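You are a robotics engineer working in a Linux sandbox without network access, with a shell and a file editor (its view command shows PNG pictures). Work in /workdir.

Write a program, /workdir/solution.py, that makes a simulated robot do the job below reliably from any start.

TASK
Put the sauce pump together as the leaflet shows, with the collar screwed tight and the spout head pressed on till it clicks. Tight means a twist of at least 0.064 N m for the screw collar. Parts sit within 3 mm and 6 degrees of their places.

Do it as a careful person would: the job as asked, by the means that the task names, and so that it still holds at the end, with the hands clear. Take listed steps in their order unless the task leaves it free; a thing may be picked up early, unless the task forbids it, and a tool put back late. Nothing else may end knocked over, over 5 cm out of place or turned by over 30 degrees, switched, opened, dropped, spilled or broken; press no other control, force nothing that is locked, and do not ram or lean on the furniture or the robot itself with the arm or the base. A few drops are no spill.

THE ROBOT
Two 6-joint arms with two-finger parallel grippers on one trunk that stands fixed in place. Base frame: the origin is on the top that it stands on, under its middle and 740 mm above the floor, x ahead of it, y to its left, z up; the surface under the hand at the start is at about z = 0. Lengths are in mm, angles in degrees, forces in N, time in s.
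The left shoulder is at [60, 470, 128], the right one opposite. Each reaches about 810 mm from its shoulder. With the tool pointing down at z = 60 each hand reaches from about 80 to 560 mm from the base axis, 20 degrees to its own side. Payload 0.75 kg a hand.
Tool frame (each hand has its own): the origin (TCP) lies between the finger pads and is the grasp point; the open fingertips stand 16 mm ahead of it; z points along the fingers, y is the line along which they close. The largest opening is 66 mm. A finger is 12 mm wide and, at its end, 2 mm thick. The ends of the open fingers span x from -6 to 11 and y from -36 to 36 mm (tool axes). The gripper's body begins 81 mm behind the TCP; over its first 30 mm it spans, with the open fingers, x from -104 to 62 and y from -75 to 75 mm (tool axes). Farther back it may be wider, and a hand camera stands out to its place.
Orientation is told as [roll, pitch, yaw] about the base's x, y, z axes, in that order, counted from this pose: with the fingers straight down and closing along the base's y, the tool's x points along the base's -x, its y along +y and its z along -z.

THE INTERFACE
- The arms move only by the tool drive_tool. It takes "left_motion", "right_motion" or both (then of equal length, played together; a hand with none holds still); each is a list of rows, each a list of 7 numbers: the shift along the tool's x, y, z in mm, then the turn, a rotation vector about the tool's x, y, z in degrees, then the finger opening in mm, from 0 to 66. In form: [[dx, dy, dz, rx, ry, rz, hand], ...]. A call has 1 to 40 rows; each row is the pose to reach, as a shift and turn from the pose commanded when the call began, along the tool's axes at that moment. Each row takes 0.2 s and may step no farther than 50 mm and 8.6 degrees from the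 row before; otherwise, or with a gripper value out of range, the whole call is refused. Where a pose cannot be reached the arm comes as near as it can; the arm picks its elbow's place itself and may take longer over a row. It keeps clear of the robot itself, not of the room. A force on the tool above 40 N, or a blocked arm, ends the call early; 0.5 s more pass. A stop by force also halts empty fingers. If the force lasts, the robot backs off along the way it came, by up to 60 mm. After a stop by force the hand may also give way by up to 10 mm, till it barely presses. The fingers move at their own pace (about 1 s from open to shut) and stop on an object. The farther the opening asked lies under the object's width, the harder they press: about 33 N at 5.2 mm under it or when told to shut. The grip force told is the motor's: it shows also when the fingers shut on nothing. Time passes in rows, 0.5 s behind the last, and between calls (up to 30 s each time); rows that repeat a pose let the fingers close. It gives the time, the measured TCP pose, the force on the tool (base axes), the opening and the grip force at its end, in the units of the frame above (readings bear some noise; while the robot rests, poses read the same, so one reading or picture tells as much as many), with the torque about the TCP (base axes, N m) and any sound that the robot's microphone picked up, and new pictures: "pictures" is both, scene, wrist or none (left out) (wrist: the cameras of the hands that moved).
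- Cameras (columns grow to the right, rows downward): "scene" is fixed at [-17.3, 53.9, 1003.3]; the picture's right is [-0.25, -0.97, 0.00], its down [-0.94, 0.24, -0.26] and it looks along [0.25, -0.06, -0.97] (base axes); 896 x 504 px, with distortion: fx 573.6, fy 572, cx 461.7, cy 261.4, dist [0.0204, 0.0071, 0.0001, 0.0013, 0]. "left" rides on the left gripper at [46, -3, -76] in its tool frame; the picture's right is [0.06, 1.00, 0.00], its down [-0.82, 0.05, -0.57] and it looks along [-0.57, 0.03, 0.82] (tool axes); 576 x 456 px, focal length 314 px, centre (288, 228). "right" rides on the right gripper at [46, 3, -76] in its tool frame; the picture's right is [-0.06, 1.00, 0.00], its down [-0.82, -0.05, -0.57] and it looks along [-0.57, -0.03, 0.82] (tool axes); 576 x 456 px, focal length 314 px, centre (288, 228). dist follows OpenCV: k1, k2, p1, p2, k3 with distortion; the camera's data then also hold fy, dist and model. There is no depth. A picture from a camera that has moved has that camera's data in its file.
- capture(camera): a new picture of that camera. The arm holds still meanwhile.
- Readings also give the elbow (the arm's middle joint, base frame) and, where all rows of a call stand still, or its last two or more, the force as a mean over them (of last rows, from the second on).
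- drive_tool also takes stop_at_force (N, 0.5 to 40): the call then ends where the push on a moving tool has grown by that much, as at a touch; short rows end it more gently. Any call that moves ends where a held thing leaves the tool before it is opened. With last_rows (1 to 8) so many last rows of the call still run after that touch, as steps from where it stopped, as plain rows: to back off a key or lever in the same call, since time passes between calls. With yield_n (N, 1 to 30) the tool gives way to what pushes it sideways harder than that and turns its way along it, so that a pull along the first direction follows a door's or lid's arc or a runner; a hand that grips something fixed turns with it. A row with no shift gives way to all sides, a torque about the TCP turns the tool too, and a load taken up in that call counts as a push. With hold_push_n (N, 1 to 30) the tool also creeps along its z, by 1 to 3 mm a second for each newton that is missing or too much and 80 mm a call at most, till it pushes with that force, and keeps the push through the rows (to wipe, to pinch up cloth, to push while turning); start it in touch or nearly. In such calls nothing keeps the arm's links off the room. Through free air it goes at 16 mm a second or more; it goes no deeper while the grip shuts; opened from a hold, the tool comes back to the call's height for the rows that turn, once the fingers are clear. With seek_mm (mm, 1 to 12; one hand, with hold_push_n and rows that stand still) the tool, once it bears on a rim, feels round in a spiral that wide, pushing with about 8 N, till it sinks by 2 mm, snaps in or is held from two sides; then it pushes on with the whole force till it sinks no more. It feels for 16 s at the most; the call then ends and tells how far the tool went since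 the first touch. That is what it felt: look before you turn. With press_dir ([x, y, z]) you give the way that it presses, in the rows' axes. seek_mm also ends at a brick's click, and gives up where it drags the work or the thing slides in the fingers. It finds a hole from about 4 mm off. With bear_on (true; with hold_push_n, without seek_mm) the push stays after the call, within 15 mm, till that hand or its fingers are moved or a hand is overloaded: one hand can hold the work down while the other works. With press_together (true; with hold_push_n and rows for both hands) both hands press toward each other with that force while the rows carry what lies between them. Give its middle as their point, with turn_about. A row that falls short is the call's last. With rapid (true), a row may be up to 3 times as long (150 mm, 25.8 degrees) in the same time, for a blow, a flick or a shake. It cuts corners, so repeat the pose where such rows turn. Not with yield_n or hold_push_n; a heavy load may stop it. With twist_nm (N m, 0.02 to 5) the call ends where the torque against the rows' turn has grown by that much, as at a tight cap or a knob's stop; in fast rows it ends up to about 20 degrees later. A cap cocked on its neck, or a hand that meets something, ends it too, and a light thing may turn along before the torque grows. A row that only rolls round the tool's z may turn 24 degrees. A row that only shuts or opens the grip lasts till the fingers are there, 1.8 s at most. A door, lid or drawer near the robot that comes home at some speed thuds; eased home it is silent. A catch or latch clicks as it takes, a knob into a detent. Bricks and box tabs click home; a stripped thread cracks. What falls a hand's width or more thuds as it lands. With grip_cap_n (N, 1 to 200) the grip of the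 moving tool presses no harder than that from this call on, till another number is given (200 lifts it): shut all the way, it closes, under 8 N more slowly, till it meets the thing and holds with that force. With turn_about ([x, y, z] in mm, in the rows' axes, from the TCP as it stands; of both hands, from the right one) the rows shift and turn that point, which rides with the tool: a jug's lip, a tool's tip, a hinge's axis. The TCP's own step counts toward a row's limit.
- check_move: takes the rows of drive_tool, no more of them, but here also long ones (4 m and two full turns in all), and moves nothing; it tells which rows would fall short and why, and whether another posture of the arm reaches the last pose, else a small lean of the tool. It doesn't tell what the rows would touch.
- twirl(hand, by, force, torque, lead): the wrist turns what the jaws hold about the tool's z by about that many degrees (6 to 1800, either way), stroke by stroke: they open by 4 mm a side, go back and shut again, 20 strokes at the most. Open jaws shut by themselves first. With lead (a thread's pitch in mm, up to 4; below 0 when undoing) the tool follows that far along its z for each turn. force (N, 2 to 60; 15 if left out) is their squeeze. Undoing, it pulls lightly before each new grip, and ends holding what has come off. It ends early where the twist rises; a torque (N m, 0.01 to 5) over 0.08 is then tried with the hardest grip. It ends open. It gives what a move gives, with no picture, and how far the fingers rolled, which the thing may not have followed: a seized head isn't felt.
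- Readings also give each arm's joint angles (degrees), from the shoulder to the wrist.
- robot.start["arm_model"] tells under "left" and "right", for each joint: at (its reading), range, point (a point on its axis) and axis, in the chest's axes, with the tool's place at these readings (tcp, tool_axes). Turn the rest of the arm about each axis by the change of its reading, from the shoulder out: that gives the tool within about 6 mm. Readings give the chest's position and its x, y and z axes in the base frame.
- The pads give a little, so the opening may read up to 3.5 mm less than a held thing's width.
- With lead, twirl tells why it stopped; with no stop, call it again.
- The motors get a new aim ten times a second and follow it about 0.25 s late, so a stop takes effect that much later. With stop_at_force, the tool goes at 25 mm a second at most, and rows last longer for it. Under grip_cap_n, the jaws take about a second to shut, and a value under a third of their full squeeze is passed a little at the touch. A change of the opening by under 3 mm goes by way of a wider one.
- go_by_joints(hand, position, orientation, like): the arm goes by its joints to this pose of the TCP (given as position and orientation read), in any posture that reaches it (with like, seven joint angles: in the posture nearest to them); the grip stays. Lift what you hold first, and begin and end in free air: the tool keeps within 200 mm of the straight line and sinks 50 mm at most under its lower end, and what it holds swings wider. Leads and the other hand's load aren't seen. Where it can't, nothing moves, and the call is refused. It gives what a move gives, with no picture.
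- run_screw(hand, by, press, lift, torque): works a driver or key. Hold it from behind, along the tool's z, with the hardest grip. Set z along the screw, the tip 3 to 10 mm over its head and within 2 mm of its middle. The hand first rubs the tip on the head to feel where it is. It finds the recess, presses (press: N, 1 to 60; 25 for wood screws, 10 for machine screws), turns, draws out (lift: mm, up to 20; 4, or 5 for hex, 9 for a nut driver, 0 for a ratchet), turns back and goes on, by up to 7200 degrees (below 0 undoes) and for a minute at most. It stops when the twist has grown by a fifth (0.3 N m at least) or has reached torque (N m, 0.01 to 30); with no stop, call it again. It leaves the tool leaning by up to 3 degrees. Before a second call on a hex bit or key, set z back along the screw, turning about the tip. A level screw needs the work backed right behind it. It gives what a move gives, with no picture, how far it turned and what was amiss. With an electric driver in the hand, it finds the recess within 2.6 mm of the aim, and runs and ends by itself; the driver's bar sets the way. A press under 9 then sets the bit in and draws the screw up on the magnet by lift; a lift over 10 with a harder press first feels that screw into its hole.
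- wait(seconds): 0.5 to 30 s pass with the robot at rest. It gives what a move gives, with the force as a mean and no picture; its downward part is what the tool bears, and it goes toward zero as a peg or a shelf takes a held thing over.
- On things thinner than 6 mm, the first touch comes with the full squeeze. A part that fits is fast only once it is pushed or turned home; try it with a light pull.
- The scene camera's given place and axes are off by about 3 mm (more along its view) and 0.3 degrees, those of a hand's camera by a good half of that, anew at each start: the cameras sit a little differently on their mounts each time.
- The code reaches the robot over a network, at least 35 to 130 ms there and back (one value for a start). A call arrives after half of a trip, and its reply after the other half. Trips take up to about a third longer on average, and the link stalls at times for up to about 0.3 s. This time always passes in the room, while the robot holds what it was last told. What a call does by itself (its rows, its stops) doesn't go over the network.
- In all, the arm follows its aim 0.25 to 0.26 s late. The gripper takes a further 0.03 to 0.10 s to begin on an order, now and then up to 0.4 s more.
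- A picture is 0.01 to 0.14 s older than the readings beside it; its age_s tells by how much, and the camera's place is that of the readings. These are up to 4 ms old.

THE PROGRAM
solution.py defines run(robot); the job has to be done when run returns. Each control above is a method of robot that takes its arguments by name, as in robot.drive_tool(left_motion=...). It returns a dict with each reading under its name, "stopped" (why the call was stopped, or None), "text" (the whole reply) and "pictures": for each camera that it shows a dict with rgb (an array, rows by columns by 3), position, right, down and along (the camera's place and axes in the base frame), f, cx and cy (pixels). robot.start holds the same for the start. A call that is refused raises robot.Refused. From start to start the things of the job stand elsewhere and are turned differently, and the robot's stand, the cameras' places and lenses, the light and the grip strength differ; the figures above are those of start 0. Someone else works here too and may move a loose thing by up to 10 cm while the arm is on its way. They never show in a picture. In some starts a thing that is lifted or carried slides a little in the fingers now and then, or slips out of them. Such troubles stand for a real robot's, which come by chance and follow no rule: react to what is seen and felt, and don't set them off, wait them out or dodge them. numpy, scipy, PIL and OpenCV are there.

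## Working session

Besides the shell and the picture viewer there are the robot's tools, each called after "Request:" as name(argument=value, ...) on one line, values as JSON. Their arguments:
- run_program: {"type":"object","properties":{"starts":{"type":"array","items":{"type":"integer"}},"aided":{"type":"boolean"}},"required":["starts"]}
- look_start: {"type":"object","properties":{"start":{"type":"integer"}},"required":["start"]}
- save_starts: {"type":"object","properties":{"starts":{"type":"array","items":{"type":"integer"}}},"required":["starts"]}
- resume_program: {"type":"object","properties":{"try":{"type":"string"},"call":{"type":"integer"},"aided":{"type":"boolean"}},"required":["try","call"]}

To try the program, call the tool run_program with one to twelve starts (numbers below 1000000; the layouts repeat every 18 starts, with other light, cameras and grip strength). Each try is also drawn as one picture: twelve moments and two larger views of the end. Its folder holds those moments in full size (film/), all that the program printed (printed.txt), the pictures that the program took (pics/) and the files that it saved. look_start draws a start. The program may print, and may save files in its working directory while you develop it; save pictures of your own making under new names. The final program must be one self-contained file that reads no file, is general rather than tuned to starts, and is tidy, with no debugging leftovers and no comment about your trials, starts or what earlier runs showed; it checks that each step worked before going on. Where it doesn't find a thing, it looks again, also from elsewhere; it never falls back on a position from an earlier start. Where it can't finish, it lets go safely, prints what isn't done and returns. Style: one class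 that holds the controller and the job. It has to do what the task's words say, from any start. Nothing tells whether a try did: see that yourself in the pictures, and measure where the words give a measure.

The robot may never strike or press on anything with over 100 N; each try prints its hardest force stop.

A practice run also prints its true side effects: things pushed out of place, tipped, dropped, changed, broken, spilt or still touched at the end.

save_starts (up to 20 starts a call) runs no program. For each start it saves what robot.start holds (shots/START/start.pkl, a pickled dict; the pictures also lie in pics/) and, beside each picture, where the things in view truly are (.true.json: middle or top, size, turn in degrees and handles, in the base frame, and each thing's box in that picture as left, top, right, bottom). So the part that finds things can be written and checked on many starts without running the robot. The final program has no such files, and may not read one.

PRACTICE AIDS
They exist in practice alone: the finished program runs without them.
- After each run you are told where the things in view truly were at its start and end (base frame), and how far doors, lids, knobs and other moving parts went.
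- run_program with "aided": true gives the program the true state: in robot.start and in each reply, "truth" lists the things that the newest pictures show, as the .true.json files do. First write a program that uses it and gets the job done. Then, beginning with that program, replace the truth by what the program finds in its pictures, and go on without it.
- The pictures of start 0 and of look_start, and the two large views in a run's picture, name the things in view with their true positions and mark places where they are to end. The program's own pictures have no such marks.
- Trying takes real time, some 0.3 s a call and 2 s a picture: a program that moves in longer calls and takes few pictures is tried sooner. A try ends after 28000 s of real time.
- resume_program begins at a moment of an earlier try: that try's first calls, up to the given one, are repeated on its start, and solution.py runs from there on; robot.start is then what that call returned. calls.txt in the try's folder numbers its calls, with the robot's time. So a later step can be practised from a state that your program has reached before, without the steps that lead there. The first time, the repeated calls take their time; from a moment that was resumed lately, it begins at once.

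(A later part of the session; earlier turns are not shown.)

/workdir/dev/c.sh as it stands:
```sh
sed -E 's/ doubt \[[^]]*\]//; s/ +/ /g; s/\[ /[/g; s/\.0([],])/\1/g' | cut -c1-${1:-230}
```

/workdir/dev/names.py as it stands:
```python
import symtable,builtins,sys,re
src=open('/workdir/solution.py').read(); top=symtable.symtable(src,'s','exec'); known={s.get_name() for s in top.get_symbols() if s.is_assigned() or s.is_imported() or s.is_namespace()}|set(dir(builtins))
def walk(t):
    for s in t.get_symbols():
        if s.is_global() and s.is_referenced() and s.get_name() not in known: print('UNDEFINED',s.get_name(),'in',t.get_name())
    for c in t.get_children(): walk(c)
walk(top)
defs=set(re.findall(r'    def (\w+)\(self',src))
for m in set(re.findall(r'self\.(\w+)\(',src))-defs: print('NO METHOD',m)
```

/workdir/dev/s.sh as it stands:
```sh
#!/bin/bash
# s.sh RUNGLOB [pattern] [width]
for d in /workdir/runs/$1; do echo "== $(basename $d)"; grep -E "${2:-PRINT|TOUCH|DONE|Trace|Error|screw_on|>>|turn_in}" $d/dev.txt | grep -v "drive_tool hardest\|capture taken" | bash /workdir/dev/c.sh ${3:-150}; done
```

Request:
run_program(starts=[0,2,4,5,7,9,12,14,16,17,28,31], aided=true)

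```text
start 0: the program ran to its end; ended at 1224 s after 678 calls; force stops 0; side effects: none; picture: runs/031_start0/film.png
truly, at the start (base frame, mm): sauce jar middle [347.0, 107.0, 43.0], turned 130.0 degrees; pump lid middle [322.0, 347.0, 19.0], turned -1.0 degrees; pump barrel middle [316.0, -279.0, 51.0], turned 141.0 degrees; valve ball middle [177.0, -252.0, 8.0], turned -19.0 degrees; pump spring middle [249.0, -113.0, 22.0], turned 57.0 degrees; plunger middle [128.0, -187.0, 43.0], turned 37.0 degrees; screw collar middle [197.0, 155.0, 9.0], turned -71.0 degrees; spout head middle [431.0, -167.0, 17.0], turned -70.0 degrees; green parts tray middle [300.0, -120.0, 8.0], turned -90.0 degrees; sauce pump leaflet middle [600.0, 100.0, 133.0], turned -90.0 degrees; green lid tray middle [336.0, 340.0, 5.0], turned -91.0 degrees; glass cloth middle [578.0, -256.0, 27.0], its own corners [[540.0, -300.0, 1.0], [548.0, -385.0, 6.0], [612.0, -285.0, 1.0], [522.0, -140.0, 11.0]], 17% lying open
truly, at the end (base frame, mm): sauce jar middle [348.0, 107.0, 43.0], turned 130.0 degrees; pump lid middle [349.0, 107.0, 92.0], turned -51.0 degrees; pump barrel middle [349.0, 107.0, 75.0], turned 126.0 degrees; plunger middle [349.0, 107.0, 131.0], turned -163.0 degrees; screw collar middle [349.0, 107.0, 122.0], turned -128.0 degrees; spout head middle [370.0, 124.0, 176.0], turned 130.0 degrees; teal t-shirt middle [382.0, 583.0, 44.0], its own corners (two of the hem, then the upper outer ends) [[288.0, 575.0, 3.0], [392.0, 601.0, 2.0], [301.0, 454.0, 12.0], [313.0, 642.0, 1.0]], the middle of its top edge [492.0, 551.0, 5.0], 12% lying open; green lid tray middle [336.0, 340.0, 5.0], turned -91.0 degrees; box of nitrile gloves middle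 [480.0, -800.0, 241.0], turned 90.0 degrees; glass cloth middle [578.0, -256.0, 27.0], its own corners [[540.0, -300.0, 1.0], [548.0, -385.0, 6.0], [612.0, -285.0, 1.0], [522.0, -140.0, 11.0]], 17% lying open; green parts tray middle [300.0, -120.0, 8.0], turned -90.0 degrees
Setback: the arm fell short.
Setback: forced drop of the spring.
Setback: forced drop of the plunger.
The pump is put together.

start 2: the program ran to its end; ended at 1217 s after 693 calls; force stops 0; side effects: none; picture: runs/031_start2/film.png
truly, at the start (base frame, mm): sauce jar middle [298.0, 61.0, 43.0], turned 0.0 degrees; pump lid middle [273.0, 268.0, 19.0], turned 6.0 degrees; pump barrel middle [225.0, -194.0, 55.0], turned -130.0 degrees; valve ball middle [379.0, -315.0, 8.0], turned 74.0 degrees; pump spring middle [431.0, -242.0, 18.0], turned -178.0 degrees; plunger middle [-33.0, -139.0, 43.0], turned 51.0 degrees; screw collar middle [234.0, -318.0, 9.0], turned -28.0 degrees; spout head middle [393.0, -98.0, 17.0], turned 15.0 degrees; teal t-shirt middle [332.0, 533.0, 44.0], its own corners (two of the hem, then the upper outer ends) [[238.0, 525.0, 3.0], [342.0, 551.0, 2.0], [251.0, 404.0, 12.0], [263.0, 592.0, 1.0]], the middle of its top edge [442.0, 501.0, 5.0], 12% lying open; green lid tray middle [271.0, 285.0, 5.0], turned -94.0 degrees; green parts tray middle [250.0, -170.0, 8.0], turned -90.0 degrees; glass cloth middle [527.0, -307.0, 27.0], its own corners [[489.0, -350.0, 1.0], [498.0, -436.0, 6.0], [562.0, -335.0, 1.0], [472.0, -190.0, 11.0]], 17% lying open
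truly, at the end (base frame, mm): sauce jar middle [298.0, 61.0, 43.0], turned 0.0 degrees; pump lid middle [299.0, 61.0, 92.0], turned -1.0 degrees; pump barrel middle [299.0, 61.0, 75.0], turned 176.0 degrees; plunger middle [299.0, 62.0, 131.0], turned -72.0 degrees; screw collar middle [299.0, 61.0, 122.0], turned 28.0 degrees; spout head middle [298.0, 34.0, 176.0], turned -2.0 degrees; teal t-shirt middle [332.0, 533.0, 44.0], its own corners (two of the hem, then the upper outer ends) [[238.0, 525.0, 3.0], [342.0, 551.0, 2.0], [251.0, 404.0, 12.0], [263.0, 592.0, 1.0]], the middle of its top edge [442.0, 501.0, 5.0], 12% lying open; green lid tray middle [271.0, 285.0, 5.0], turned -94.0 degrees; glass cloth middle [527.0, -307.0, 27.0], its own corners [[489.0, -350.0, 1.0], [498.0, -436.0, 6.0], [562.0, -335.0, 1.0], [472.0, -190.0, 11.0]], 17% lying open; green parts tray middle [250.0, -170.0, 8.0], turned -90.0 degrees
Setback: forced drop of the barrel.
Setback: forced drop of the spring.
The pump is put together.

start 4: the program ran to its end; ended at 1461 s after 733 calls; force stops 0; side effects: none; picture: runs/031_start4/film.png
truly, at the start (base frame, mm): sauce jar middle [315.0, 164.0, 43.0], turned -180.0 degrees; pump lid middle [269.0, 340.0, 19.0], turned 2.0 degrees; pump barrel middle [385.0, 40.0, 51.0], turned -68.0 degrees; valve ball middle [441.0, 11.0, 8.0], turned 176.0 degrees; pump spring middle [70.0, -73.0, 18.0], turned -112.0 degrees; plunger middle [485.0, -207.0, 43.0], turned -73.0 degrees; screw collar middle [290.0, 69.0, 9.0], turned -177.0 degrees; spout head middle [86.0, -227.0, 17.0], turned -5.0 degrees; green parts tray middle [300.0, -120.0, 8.0], turned -90.0 degrees; green lid tray middle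 [269.0, 340.0, 5.0], turned -88.0 degrees; sauce pump leaflet middle [600.0, 100.0, 133.0], turned -90.0 degrees; glass cloth middle [578.0, -256.0, 27.0], its own corners [[540.0, -300.0, 1.0], [548.0, -385.0, 6.0], [612.0, -285.0, 1.0], [522.0, -140.0, 11.0]], 17% lying open; teal t-shirt middle [381.0, 583.0, 44.0], its own corners (two of the hem, then the upper outer ends) [[288.0, 575.0, 3.0], [392.0, 601.0, 2.0], [301.0, 454.0, 12.0], [313.0, 642.0, 1.0]], the middle of its top edge [492.0, 551.0, 5.0], 12% lying open
truly, at the end (base frame, mm): sauce jar middle [315.0, 164.0, 43.0], turned -180.0 degrees; pump lid middle [316.0, 165.0, 92.0], turned 0.0 degrees; pump barrel middle [316.0, 165.0, 75.0], turned -3.0 degrees; plunger middle [317.0, 165.0, 131.0], turned 6.0 degrees; screw collar middle [316.0, 165.0, 122.0], turned -71.0 degrees; spout head middle [82.0, -65.0, 17.0], turned 163.0 degrees; teal t-shirt middle [381.0, 583.0, 44.0], its own corners (two of the hem, then the upper outer ends) [[288.0, 575.0, 3.0], [392.0, 601.0, 2.0], [301.0, 454.0, 12.0], [313.0, 642.0, 1.0]], the middle of its top edge [492.0, 551.0, 5.0], 12% lying open; green lid tray middle [269.0, 340.0, 5.0], turned -88.0 degrees; detergent capsule middle [121.0, -722.0, 296.0], turned 180.0 degrees; box of nitrile gloves middle [480.0, -800.0, 241.0], turned 90.0 degrees; glass cloth middle [578.0, -256.0, 27.0], its own corners [[540.0, -300.0, 1.0], [548.0, -385.0, 6.0], [612.0, -285.0, 1.0], [522.0, -140.0, 11.0]], 17% lying open; green parts tray middle [300.0, -120.0, 8.0], turned -90.0 degrees; detergent capsule middle [-33.0, -722.0, 296.0], turned -179.0 degrees
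Setback: forced drop of the plunger.
Setback: the collar wasn't where it had been.
Setback: the jar wasn't where it had been.
Setback: forced drop of the head.
Setback: the fingers missed the head.
Setback: a pose was out of reach.
Setback: a pose was out of reach.
Setback: a pose was out of reach.
Not fitted: head

start 5: the program ran to its end; ended at 1176 s after 658 calls; force stops 0; side effects: none; picture: runs/031_start5/film.png
truly, at the start (base frame, mm): sauce jar middle [292.0, 97.0, 43.0], turned 7.0 degrees; pump lid middle [273.0, 322.0, 19.0], turned 1.0 degrees; pump barrel middle [457.0, -119.0, 51.0], turned 19.0 degrees; valve ball middle [114.0, -221.0, 8.0], turned -177.0 degrees; pump spring middle [395.0, -139.0, 22.0], turned 116.0 degrees; plunger middle [430.0, 56.0, 43.0], turned -103.0 degrees; screw collar middle [442.0, -258.0, 9.0], turned 53.0 degrees; spout head middle [220.0, -80.0, 21.0], turned -178.0 degrees; sauce pump leaflet middle [600.0, 100.0, 133.0], turned -90.0 degrees; green parts tray middle [300.0, -120.0, 8.0], turned -90.0 degrees; green lid tray middle [273.0, 322.0, 5.0], turned -89.0 degrees; glass cloth middle [578.0, -256.0, 27.0], its own corners [[540.0, -300.0, 1.0], [548.0, -385.0, 6.0], [612.0, -285.0, 1.0], [522.0, -140.0, 11.0]], 17% lying open
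truly, at the end (base frame, mm): sauce jar middle [292.0, 97.0, 43.0], turned 6.0 degrees; pump lid middle [293.0, 97.0, 92.0], turned 6.0 degrees; pump barrel middle [293.0, 97.0, 75.0], turned 3.0 degrees; plunger middle [292.0, 96.0, 131.0], turned -148.0 degrees; screw collar middle [293.0, 97.0, 122.0], turned 149.0 degrees; spout head middle [295.0, 69.0, 176.0], turned 7.0 degrees; teal t-shirt middle [382.0, 583.0, 44.0], its own corners (two of the hem, then the upper outer ends) [[288.0, 575.0, 3.0], [392.0, 601.0, 2.0], [301.0, 454.0, 12.0], [313.0, 642.0, 1.0]], the middle of its top edge [492.0, 551.0, 5.0], 12% lying open; green lid tray middle [273.0, 322.0, 5.0], turned -89.0 degrees; detergent capsule middle [121.0, -722.0, 296.0], turned 180.0 degrees; box of nitrile gloves middle [480.0, -800.0, 241.0], turned 90.0 degrees; glass cloth middle [578.0, -256.0, 27.0], its own corners [[540.0, -300.0, 1.0], [548.0, -385.0, 6.0], [612.0, -285.0, 1.0], [522.0, -140.0, 11.0]], 17% lying open; green parts tray middle [300.0, -120.0, 8.0], turned -90.0 degrees; detergent capsule middle [-33.0, -722.0, 296.0], turned -179.0 degrees
Setback: forced drop of the spring.
Setback: the spring wasn't where it had been.
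Setback: forced drop of the collar.
Setback: the head didn't sit in its place.
The pump is put together.

start 7: the program ran to its end; ended at 1325 s after 717 calls; force stops 0; side effects: none; picture: runs/031_start7/film.png
truly, at the start (base frame, mm): sauce jar middle [274.0, 117.0, 43.0], turned 88.0 degrees; pump lid middle [320.0, 327.0, 19.0], turned -4.0 degrees; pump barrel middle [127.0, -217.0, 51.0], turned -83.0 degrees; valve ball middle [376.0, 200.0, 8.0], turned -116.0 degrees; pump spring middle [280.0, -273.0, 18.0], turned 48.0 degrees; plunger middle [424.0, 115.0, 43.0], turned -136.0 degrees; screw collar middle [303.0, -64.0, 13.0], turned -86.0 degrees; spout head middle [400.0, -270.0, 17.0], turned 80.0 degrees; green parts tray middle [300.0, -120.0, 8.0], turned -90.0 degrees; sauce pump leaflet middle [614.0, 105.0, 133.0], turned -90.0 degrees; glass cloth middle [578.0, -256.0, 27.0], its own corners [[540.0, -300.0, 1.0], [548.0, -385.0, 6.0], [612.0, -285.0, 1.0], [522.0, -140.0, 11.0]], 17% lying open; green lid tray middle [320.0, 327.0, 5.0], turned -94.0 degrees
truly, at the end (base frame, mm): sauce jar middle [275.0, 116.0, 43.0], turned 88.0 degrees; pump lid middle [275.0, 117.0, 92.0], turned -93.0 degrees; pump barrel middle [275.0, 117.0, 75.0], turned 84.0 degrees; plunger middle [275.0, 117.0, 131.0], turned 39.0 degrees; screw collar middle [275.0, 117.0, 122.0], turned -152.0 degrees; spout head middle [302.0, 115.0, 177.0], turned 87.0 degrees; teal t-shirt middle [382.0, 583.0, 44.0], its own corners (two of the hem, then the upper outer ends) [[288.0, 575.0, 3.0], [392.0, 601.0, 2.0], [301.0, 454.0, 12.0], [313.0, 642.0, 1.0]], the middle of its top edge [492.0, 551.0, 5.0], 12% lying open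; green lid tray middle [320.0, 327.0, 5.0], turned -94.0 degrees; box of nitrile gloves middle [480.0, -800.0, 241.0], turned 90.0 degrees; glass cloth middle [578.0, -256.0, 27.0], its own corners [[540.0, -300.0, 1.0], [548.0, -385.0, 6.0], [612.0, -285.0, 1.0], [522.0, -140.0, 11.0]], 17% lying open; green parts tray middle [300.0, -120.0, 8.0], turned -90.0 degrees
Setback: forced drop of the barrel.
Setback: forced drop of the plunger.
Setback: the jar wasn't where it had been.
The pump is put together.

start 9: the program ran to its end; ended at 1255 s after 633 calls; force stops 0; side effects: none; picture: runs/031_start9/film.png
truly, at the start (base frame, mm): sauce jar middle [317.0, 17.0, 43.0], turned 138.0 degrees; pump lid middle [227.0, 232.0, 19.0], turned 3.0 degrees; pump barrel middle [361.0, -181.0, 55.0], turned -131.0 degrees; valve ball middle [144.0, -137.0, 18.0], turned 37.0 degrees; pump spring middle [242.0, -121.0, 18.0], turned -119.0 degrees; plunger middle [178.0, -261.0, 47.0], turned -144.0 degrees; screw collar middle [69.0, -328.0, 9.0], turned 146.0 degrees; spout head middle [359.0, -327.0, 17.0], turned -174.0 degrees; teal t-shirt middle [332.0, 483.0, 44.0], its own corners (two of the hem, then the upper outer ends) [[238.0, 475.0, 3.0], [342.0, 501.0, 2.0], [251.0, 354.0, 12.0], [263.0, 542.0, 1.0]], the middle of its top edge [442.0, 451.0, 5.0], 12% lying open; green parts tray middle [250.0, -220.0, 8.0], turned -90.0 degrees; glass cloth middle [528.0, -356.0, 27.0], its own corners [[490.0, -400.0, 1.0], [498.0, -485.0, 6.0], [562.0, -385.0, 1.0], [472.0, -240.0, 11.0]], 17% lying open; green lid tray middle [227.0, 232.0, 5.0], turned -87.0 degrees
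truly, at the end (base frame, mm): sauce jar middle [318.0, 17.0, 43.0], turned 138.0 degrees; pump lid middle [318.0, 17.0, 92.0], turned -42.0 degrees; pump barrel middle [318.0, 16.0, 75.0], turned -135.0 degrees; plunger middle [318.0, 17.0, 131.0], turned 139.0 degrees; screw collar middle [318.0, 16.0, 122.0], turned 164.0 degrees; spout head middle [337.0, 37.0, 177.0], turned 137.0 degrees; teal t-shirt middle [332.0, 483.0, 44.0], its own corners (two of the hem, then the upper outer ends) [[238.0, 475.0, 3.0], [342.0, 501.0, 2.0], [251.0, 354.0, 12.0], [263.0, 542.0, 1.0]], the middle of its top edge [442.0, 451.0, 5.0], 12% lying open; green lid tray middle [227.0, 232.0, 5.0], turned -87.0 degrees; glass cloth middle [527.0, -357.0, 25.0], its own corners [[488.0, -399.0, 1.0], [495.0, -494.0, 19.0], [562.0, -384.0, 1.0], [472.0, -240.0, 10.0]], 18% lying open; green parts tray middle [250.0, -220.0, 8.0], turned -90.0 degrees; detergent capsule middle [71.0, -822.0, 296.0], turned 180.0 degrees
Setback: forced drop of the spring.
Setback: forced drop of the head.
The pump is put together.

start 12: the program ran to its end; ended at 1941 s after 802 calls; force stops 0; side effects: none; picture: runs/031_start12/film.png
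truly, at the start (base frame, mm): sauce jar middle [202.0, 99.0, 43.0], turned -52.0 degrees; pump lid middle [175.0, 315.0, 19.0], turned 3.0 degrees; pump barrel middle [54.0, -248.0, 51.0], turned 98.0 degrees; valve ball middle [345.0, 163.0, 8.0], turned 112.0 degrees; pump spring middle [366.0, -95.0, 18.0], turned -166.0 degrees; plunger middle [345.0, -43.0, 43.0], turned 169.0 degrees; screw collar middle [229.0, -250.0, 9.0], turned -54.0 degrees; spout head middle [186.0, -84.0, 21.0], turned -120.0 degrees; teal t-shirt middle [282.0, 583.0, 44.0], its own corners (two of the hem, then the upper outer ends) [[188.0, 575.0, 3.0], [292.0, 601.0, 2.0], [201.0, 454.0, 12.0], [213.0, 642.0, 1.0]], the middle of its top edge [392.0, 551.0, 5.0], 12% lying open; glass cloth middle [477.0, -257.0, 27.0], its own corners [[439.0, -300.0, 1.0], [448.0, -386.0, 6.0], [512.0, -285.0, 1.0], [422.0, -140.0, 11.0]], 17% lying open; green parts tray middle [200.0, -120.0, 8.0], turned -90.0 degrees; green lid tray middle [175.0, 315.0, 5.0], turned -87.0 degrees; sauce pump leaflet middle [509.0, 134.0, 133.0], turned -92.0 degrees
truly, at the end (base frame, mm): sauce jar middle [202.0, 99.0, 43.0], turned -52.0 degrees; pump lid middle [201.0, 100.0, 92.0], turned -52.0 degrees; pump barrel middle [201.0, 101.0, 75.0], turned 38.0 degrees; valve ball middle [250.0, 103.0, 96.0], turned 140.0 degrees; pump spring middle [201.0, 101.0, 70.0], turned 173.0 degrees; plunger middle [345.0, -43.0, 43.0], turned 169.0 degrees; screw collar middle [229.0, -250.0, 9.0], turned -54.0 degrees; spout head middle [186.0, -84.0, 21.0], turned -120.0 degrees; teal t-shirt middle [282.0, 583.0, 44.0], its own corners (two of the hem, then the upper outer ends) [[188.0, 575.0, 3.0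], [292.0, 601.0, 2.0], [201.0, 454.0, 12.0], [213.0, 642.0, 1.0]], the middle of its top edge [392.0, 551.0, 5.0], 12% lying open; green lid tray middle [175.0, 315.0, 5.0], turned -87.0 degrees; glass cloth middle [477.0, -257.0, 27.0], its own corners [[439.0, -300.0, 1.0], [448.0, -386.0, 6.0], [512.0, -285.0, 1.0], [422.0, -140.0, 11.0]], 17% lying open; sauce pump leaflet middle [482.0, 172.0, 133.0], turned -97.0 degrees; detergent capsule middle [21.0, -722.0, 296.0], turned 180.0 degrees; green parts tray middle [200.0, -120.0, 8.0], turned -90.0 degrees
Setback: the jar wasn't where it had been.
Setback: forced drop of the ball.
Setback: the ball wasn't found.
Setback: the ball wasn't found.
Setback: the ball wasn't where it had been.
Setback: the ball wasn't found.
Setback: the spring didn't sit in its place.
Setback: the fingers missed the spring.
Setback: no way was found to take the spring.
Setback: no way was found to take the spring.
Setback: the spring wasn't where it had been.
Not fitted: spring, plunger, collar, head

start 14: the program ran to its end; ended at 1261 s after 663 calls; force stops 0; side effects: none; picture: runs/031_start14/film.png
truly, at the start (base frame, mm): sauce jar middle [259.0, 101.0, 43.0], turned 85.0 degrees; pump lid middle [268.0, 337.0, 19.0], turned -3.0 degrees; pump barrel middle [440.0, 40.0, 51.0], turned 27.0 degrees; valve ball middle [349.0, -144.0, 12.0], turned -173.0 degrees; pump spring middle [409.0, -59.0, 22.0], turned 32.0 degrees; plunger middle [222.0, -169.0, 47.0], turned -79.0 degrees; screw collar middle [258.0, -232.0, 9.0], turned 95.0 degrees; spout head middle [437.0, -167.0, 21.0], turned 67.0 degrees; green parts tray middle [300.0, -120.0, 8.0], turned -90.0 degrees; sauce pump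 leaflet middle [600.0, 100.0, 133.0], turned -90.0 degrees; green lid tray middle [268.0, 337.0, 5.0], turned -93.0 degrees; glass cloth middle [577.0, -257.0, 27.0], its own corners [[539.0, -300.0, 1.0], [548.0, -386.0, 6.0], [612.0, -285.0, 1.0], [522.0, -140.0, 11.0]], 17% lying open
truly, at the end (base frame, mm): sauce jar middle [261.0, 100.0, 43.0], turned 84.0 degrees; pump lid middle [261.0, 100.0, 92.0], turned -97.0 degrees; pump barrel middle [261.0, 100.0, 75.0], turned -10.0 degrees; plunger middle [261.0, 100.0, 131.0], turned -150.0 degrees; screw collar middle [261.0, 100.0, 122.0], turned -6.0 degrees; spout head middle [288.0, 97.0, 176.0], turned 83.0 degrees; teal t-shirt middle [382.0, 583.0, 44.0], its own corners (two of the hem, then the upper outer ends) [[288.0, 575.0, 3.0], [392.0, 601.0, 2.0], [301.0, 454.0, 12.0], [313.0, 642.0, 1.0]], the middle of its top edge [492.0, 551.0, 5.0], 12% lying open; green lid tray middle [268.0, 337.0, 5.0], turned -93.0 degrees; glass cloth middle [577.0, -257.0, 27.0], its own corners [[539.0, -300.0, 1.0], [548.0, -386.0, 6.0], [612.0, -285.0, 1.0], [522.0, -140.0, 11.0]], 17% lying open; green parts tray middle [300.0, -120.0, 8.0], turned -90.0 degrees
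Setback: forced drop of the barrel.
Setback: forced drop of the head.
The pump is put together.

start 16: the program ran to its end; ended at 1199 s after 671 calls; force stops 0; side effects: none; picture: runs/031_start16/film.png
truly, at the start (base frame, mm): sauce jar middle [281.0, 119.0, 43.0], turned -91.0 degrees; pump lid middle [290.0, 325.0, 19.0], turned -4.0 degrees; pump barrel middle [465.0, -226.0, 51.0], turned 3.0 degrees; valve ball middle [201.0, -104.0, 12.0], turned 99.0 degrees; pump spring middle [387.0, 178.0, 18.0], turned -79.0 degrees; plunger middle [449.0, -31.0, 43.0], turned 68.0 degrees; screw collar middle [104.0, -146.0, 9.0], turned 16.0 degrees; spout head middle [408.0, 49.0, 17.0], turned -60.0 degrees; green parts tray middle [300.0, -120.0, 8.0], turned -90.0 degrees; green lid tray middle [290.0, 325.0, 5.0], turned -94.0 degrees; sauce pump leaflet middle [600.0, 100.0, 133.0], turned -90.0 degrees; glass cloth middle [578.0, -256.0, 27.0], its own corners [[540.0, -300.0, 1.0], [548.0, -385.0, 6.0], [612.0, -285.0, 1.0], [522.0, -140.0, 11.0]], 17% lying open
truly, at the end (base frame, mm): sauce jar middle [282.0, 118.0, 43.0], turned -92.0 degrees; pump lid middle [282.0, 118.0, 92.0], turned -92.0 degrees; pump barrel middle [283.0, 118.0, 75.0], turned 85.0 degrees; plunger middle [283.0, 118.0, 131.0], turned 115.0 degrees; screw collar middle [283.0, 118.0, 122.0], turned 32.0 degrees; spout head middle [255.0, 119.0, 176.0], turned -92.0 degrees; teal t-shirt middle [382.0, 583.0, 44.0], its own corners (two of the hem, then the upper outer ends) [[288.0, 575.0, 3.0], [392.0, 601.0, 2.0], [301.0, 454.0, 12.0], [313.0, 642.0, 1.0]], the middle of its top edge [492.0, 551.0, 5.0], 12% lying open; green lid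 tray middle [290.0, 325.0, 5.0], turned -94.0 degrees; detergent capsule middle [121.0, -722.0, 296.0], turned 180.0 degrees; box of nitrile gloves middle [480.0, -800.0, 241.0], turned 90.0 degrees; glass cloth middle [578.0, -256.0, 27.0], its own corners [[540.0, -300.0, 1.0], [548.0, -385.0, 6.0], [612.0, -285.0, 1.0], [522.0, -140.0, 11.0]], 17% lying open; green parts tray middle [300.0, -120.0, 8.0], turned -90.0 degrees; detergent capsule middle [-33.0, -722.0, 296.0], turned -179.0 degrees
Setback: forced drop of the barrel.
Setback: forced drop of the spring.
Setback: the jar wasn't where it had been.
Setback: the collar wasn't where it had been.
Setback: the head didn't sit in its place.
The pump is put together.

start 17: the program ran to its end; ended at 1163 s after 632 calls; force stops 0; side effects: none; picture: runs/031_start17/film.png
truly, at the start (base frame, mm): sauce jar middle [186.0, 112.0, 43.0], turned -16.0 degrees; pump lid middle [237.0, 337.0, 19.0], turned 1.0 degrees; pump barrel middle [48.0, -253.0, 51.0], turned 49.0 degrees; valve ball middle [50.0, 80.0, 8.0], turned 156.0 degrees; pump spring middle [208.0, -104.0, 22.0], turned 8.0 degrees; plunger middle [182.0, -62.0, 47.0], turned -92.0 degrees; screw collar middle [204.0, -270.0, 9.0], turned 141.0 degrees; spout head middle [335.0, -199.0, 21.0], turned 66.0 degrees; green parts tray middle [200.0, -120.0, 8.0], turned -90.0 degrees; sauce pump leaflet middle [503.0, 111.0, 133.0], turned -88.0 degrees; glass cloth middle [477.0, -257.0, 27.0], its own corners [[439.0, -300.0, 1.0], [448.0, -386.0, 6.0], [512.0, -285.0, 1.0], [422.0, -140.0, 11.0]], 17% lying open; green lid tray middle [237.0, 337.0, 5.0], turned -89.0 degrees
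truly, at the end (base frame, mm): sauce jar middle [186.0, 111.0, 43.0], turned -16.0 degrees; pump lid middle [187.0, 111.0, 92.0], turned -17.0 degrees; pump barrel middle [187.0, 111.0, 75.0], turned -110.0 degrees; plunger middle [187.0, 111.0, 131.0], turned 111.0 degrees; screw collar middle [187.0, 111.0, 122.0], turned -101.0 degrees; spout head middle [179.0, 85.0, 176.0], turned -17.0 degrees; teal t-shirt middle [282.0, 583.0, 44.0], its own corners (two of the hem, then the upper outer ends) [[188.0, 575.0, 3.0], [292.0, 601.0, 2.0], [201.0, 454.0, 12.0], [213.0, 642.0, 1.0]], the middle of its top edge [392.0, 551.0, 5.0], 12% lying open; green lid tray middle [237.0, 337.0, 5.0], turned -89.0 degrees; glass cloth middle [477.0, -257.0, 27.0], its own corners [[439.0, -300.0, 1.0], [448.0, -386.0, 6.0], [512.0, -285.0, 1.0], [422.0, -140.0, 11.0]], 17% lying open; box of nitrile gloves middle [380.0, -800.0, 241.0], turned 90.0 degrees; detergent capsule middle [21.0, -722.0, 296.0], turned 180.0 degrees; box of nitrile gloves middle [520.0, -800.0, 241.0], turned 90.0 degrees; sauce pump leaflet middle [503.0, 111.0, 133.0], turned -88.0 degrees; green parts tray middle [201.0, -116.0, 8.0], turned -91.0 degrees
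Setback: forced drop of the plunger.
Setback: forced drop of the collar.
Setback: the collar wasn't where it had been.
The pump is put together.

start 28: the program ran to its end; ended at 1691 s after 1073 calls; force stops 0; side effects: none; picture: runs/031_start28/film.png
truly, at the start (base frame, mm): sauce jar middle [245.0, 110.0, 43.0], turned 97.0 degrees; pump lid middle [313.0, 327.0, 19.0], turned -6.0 degrees; pump barrel middle [447.0, 52.0, 51.0], turned 102.0 degrees; valve ball middle [391.0, 6.0, 8.0], turned -111.0 degrees; pump spring middle [451.0, -252.0, 18.0], turned -158.0 degrees; plunger middle [407.0, -101.0, 47.0], turned -77.0 degrees; screw collar middle [331.0, -88.0, 13.0], turned -27.0 degrees; spout head middle [135.0, -136.0, 17.0], turned 143.0 degrees; green parts tray middle [306.0, -124.0, 8.0], turned -89.0 degrees; green lid tray middle [313.0, 327.0, 5.0], turned -96.0 degrees; sauce pump leaflet middle [609.0, 102.0, 133.0], turned -89.0 degrees; glass cloth middle [577.0, -257.0, 27.0], its own corners [[539.0, -300.0, 1.0], [548.0, -386.0, 6.0], [612.0, -285.0, 1.0], [522.0, -140.0, 11.0]], 17% lying open
truly, at the end (base frame, mm): sauce jar middle [246.0, 106.0, 43.0], turned 98.0 degrees; pump lid middle [246.0, 106.0, 92.0], turned 97.0 degrees; pump barrel middle [246.0, 106.0, 75.0], turned 94.0 degrees; plunger middle [246.0, 106.0, 131.0], turned -101.0 degrees; screw collar middle [246.0, 106.0, 122.0], turned -82.0 degrees; spout head middle [273.0, 109.0, 176.0], turned 97.0 degrees; teal t-shirt middle [382.0, 583.0, 44.0], its own corners (two of the hem, then the upper outer ends) [[288.0, 575.0, 3.0], [392.0, 601.0, 2.0], [301.0, 454.0, 12.0], [313.0, 642.0, 1.0]], the middle of its top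 edge [492.0, 551.0, 5.0], 12% lying open; green lid tray middle [313.0, 327.0, 5.0], turned -96.0 degrees; green parts tray middle [306.0, -124.0, 8.0], turned -89.0 degrees; glass cloth middle [577.0, -257.0, 27.0], its own corners [[539.0, -300.0, 1.0], [548.0, -386.0, 6.0], [612.0, -285.0, 1.0], [522.0, -140.0, 11.0]], 17% lying open; box of nitrile gloves middle [480.0, -800.0, 241.0], turned 90.0 degrees
Setback: stopped in row 6 (left hand): the held thing left the tool; the commanded pose is
Setback: forced drop of the lid.
Setback: forced drop of the barrel.
Setback: the barrel didn't go into its place.
Setback: stopped in row 1 (left hand): the held thing left the tool; the commanded pose is
The pump is put together.

start 31: the program ran to its end; ended at 1357 s after 697 calls; force stops 0; side effects: none; picture: runs/031_start31/film.png
truly, at the start (base frame, mm): sauce jar middle [237.0, 98.0, 43.0], turned -96.0 degrees; pump lid middle [246.0, 338.0, 19.0], turned 0.0 degrees; pump barrel middle [374.0, 28.0, 51.0], turned -120.0 degrees; valve ball middle [87.0, -164.0, 8.0], turned 30.0 degrees; pump spring middle [310.0, -52.0, 22.0], turned 176.0 degrees; plunger middle [385.0, 192.0, 43.0], turned 80.0 degrees; screw collar middle [230.0, -313.0, 9.0], turned -161.0 degrees; spout head middle [224.0, -275.0, 17.0], turned 80.0 degrees; green parts tray middle [250.0, -120.0, 8.0], turned -90.0 degrees; sauce pump leaflet middle [549.0, 120.0, 133.0], turned -89.0 degrees; glass cloth middle [528.0, -256.0, 27.0], its own corners [[490.0, -300.0, 1.0], [498.0, -385.0, 6.0], [562.0, -285.0, 1.0], [472.0, -140.0, 11.0]], 17% lying open; green lid tray middle [246.0, 338.0, 5.0], turned -90.0 degrees
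truly, at the end (base frame, mm): sauce jar middle [237.0, 95.0, 43.0], turned -97.0 degrees; pump lid middle [237.0, 95.0, 92.0], turned -98.0 degrees; pump barrel middle [237.0, 95.0, 75.0], turned 169.0 degrees; plunger middle [237.0, 95.0, 131.0], turned 38.0 degrees; screw collar middle [237.0, 95.0, 122.0], turned 68.0 degrees; spout head middle [210.0, 99.0, 176.0], turned -98.0 degrees; teal t-shirt middle [332.0, 583.0, 44.0], its own corners (two of the hem, then the upper outer ends) [[238.0, 575.0, 3.0], [342.0, 601.0, 2.0], [251.0, 454.0, 12.0], [263.0, 642.0, 1.0]], the middle of its top edge [442.0, 551.0, 5.0], 12% lying open; green lid tray middle [246.0, 338.0, 5.0], turned -90.0 degrees; glass cloth middle [528.0, -256.0, 27.0], its own corners [[490.0, -300.0, 1.0], [498.0, -385.0, 6.0], [562.0, -285.0, 1.0], [472.0, -140.0, 11.0]], 17% lying open; green parts tray middle [250.0, -119.0, 8.0], turned -90.0 degrees; sauce pump leaflet middle [549.0, 120.0, 133.0], turned -89.0 degrees
Setback: forced drop of the lid.
Setback: forced drop of the barrel.
Setback: the jar wasn't where it had been.
Setback: it found no way there; nothing moved.
Setback: the fingers missed the head.
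The pump is put together.
```

```bash
cd /workdir; f() { bash dev/s.sh "031_start$1" "${4:-.}" ${5:-190} | awk -v a=$2 -v b=$3 'NR==1 || ($1>=a && $1<=b)'; }; grep -n "PRINT\|FORCED" runs/031_start{0,4,5,12,16,28,31}/dev.txt | cut -d: -f1,3- | sed 's#runs/031_##;s#/dev.txt##' | grep -v "forced drop\|put together" | cut -c1-100
```

```text
start0:260 PRINT Setback: the arm fell short.
start0:284 FORCED spring [334.  43. 149.]
start0:360 FORCED plunger [163. -91. 147.]
start4:316 FORCED plunger [336. -98.  59.]
start4:411 PRINT Setback: the collar wasn't where it had been.
start4:433 FORCED jar belief [14. 61.  0.]
start4:437 PRINT Setback: the jar wasn't where it had been.
start4:596 FORCED head [161. -56.  58.]
start4:622 PRINT Setback: the fingers missed the head.
start4:647 PRINT Setback: a pose was out of reach.
start4:681 PRINT Setback: a pose was out of reach.
start4:714 PRINT Setback: a pose was out of reach.
start4:733 PRINT Not fitted: head
start5:277 FORCED spring [129.  -9. 116.]
start5:296 PRINT Setback: the spring wasn't where it had been.
start5:424 FORCED collar [ 437. -262.  134.]
start5:632 PRINT Setback: the head didn't sit in its place.
start12:51 FORCED jar belief [ -9. -25.   0.]
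start12:56 PRINT Setback: the jar wasn't where it had been.
start12:246 FORCED ball [250. 101. 151.]
start12:329 PRINT Setback: the ball wasn't found.
start12:409 PRINT Setback: the ball wasn't found.
start12:425 PRINT Setback: the ball wasn't where it had been.
start12:509 PRINT Setback: the ball wasn't found.
start12:509 PRINT pretend ball
start12:566 PRINT Setback: the spring didn't sit in its place.
start12:606 PRINT Setback: the fingers missed the spring.
start12:685 PRINT Setback: no way was found to take the spring.
start12:713 PRINT Setback: no way was found to take the spring.
start12:799 PRINT Setback: the spring wasn't where it had been.
start12:802 PRINT Not fitted: spring, plunger, collar, head
start16:98 FORCED barrel [ 419. -191.  122.]
start16:277 FORCED spring [366. 159. 147.]
start16:386 FORCED jar belief [ 53. -14.   0.]
start16:389 PRINT Setback: the jar wasn't where it had been.
start16:474 PRINT Setback: the collar wasn't where it had been.
start16:648 PRINT Setback: the head didn't sit in its place.
start28:52 PRINT Setback: stopped in row 6 (left hand): the held thing left the tool; the commanded 
start28:74 FORCED lid [289. 288. 126.]
start28:148 FORCED barrel [445.  50. 110.]
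start28:481 PRINT Setback: the barrel didn't go into its place.
start28:520 PRINT Setback: stopped in row 1 (left hand): the held thing left the tool; the commanded
start31:58 FORCED lid [246. 285. 127.]
start31:130 FORCED barrel [273.  62. 127.]
start31:287 FORCED jar belief [41. -5.  0.]
start31:290 PRINT Setback: the jar wasn't where it had been.
start31:302 PRINT Setback: it found no way there; nothing moved.
start31:597 PRINT Setback: the fingers missed the head.
```

```bash
cd /workdir && ls src dev && wc -l src/* && awk 'length>120{print FILENAME": "FNR": "length}' src/* | head -40 && cat dev/build.sh
```

```text
dev:
a1.py
a2.py
base.py
bias.py
bias2.py
build.sh
c.sh
calls.py
d1.py
d2.py
data.py
drop.py
e1.py
e2.py
e3.py
e4.py
fing.py
fit0.pkl
fit0.py
fl.py
fr.py
fr2.py
full.py
full2.py
full3.py
geo.py
h1.py
h2.py
h3.py
hk_sight.py
hk_spring.py
hold.py
kin.py
lib.py
lying.py
m1.py
m2.py
m3.py
m4.py
mont.py
names.py
neg.py
ov.py
peeks.py
pics.py
pk.py
pk2.py
plans.py
rep.py
replay.py
res.py
rp2.py
s.sh
shapes.py
slips.py
sp.py
t1.py
t2.py
t3.py
t4.py
t5.py
tm.py
tr.py
wrap.py
x1.py
x10.py
x2.py
x3.py
x4.py
x5.py
x6.py
x7.py
x8.py
x9.py

src:
10_head.py
20_arm.py
30_shapes.py
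40_vision.py
50_job.py
60_find.py
70_steps.py
80_work.py
90_run.py
    91 src/10_head.py
    68 src/20_arm.py
   166 src/30_shapes.py
   322 src/40_vision.py
   474 src/50_job.py
   212 src/60_find.py
   415 src/70_steps.py
   124 src/80_work.py
     4 src/90_run.py
  1876 total
src/30_shapes.py: 133: 122
src/50_job.py: 61: 121
src/50_job.py: 253: 124
src/50_job.py: 412: 121
src/60_find.py: 5: 123
src/60_find.py: 9: 121
src/70_steps.py: 8: 124
#!/bin/bash
cd /workdir
if [ -z "$1" ]; then cat src/[1-9]*.py > solution.py; else cat src/[1-8]*.py dev/wrap.py "$@" > solution.py; fi
python -c "compile(open('solution.py').read(),'s','exec')"
python dev/names.py
```

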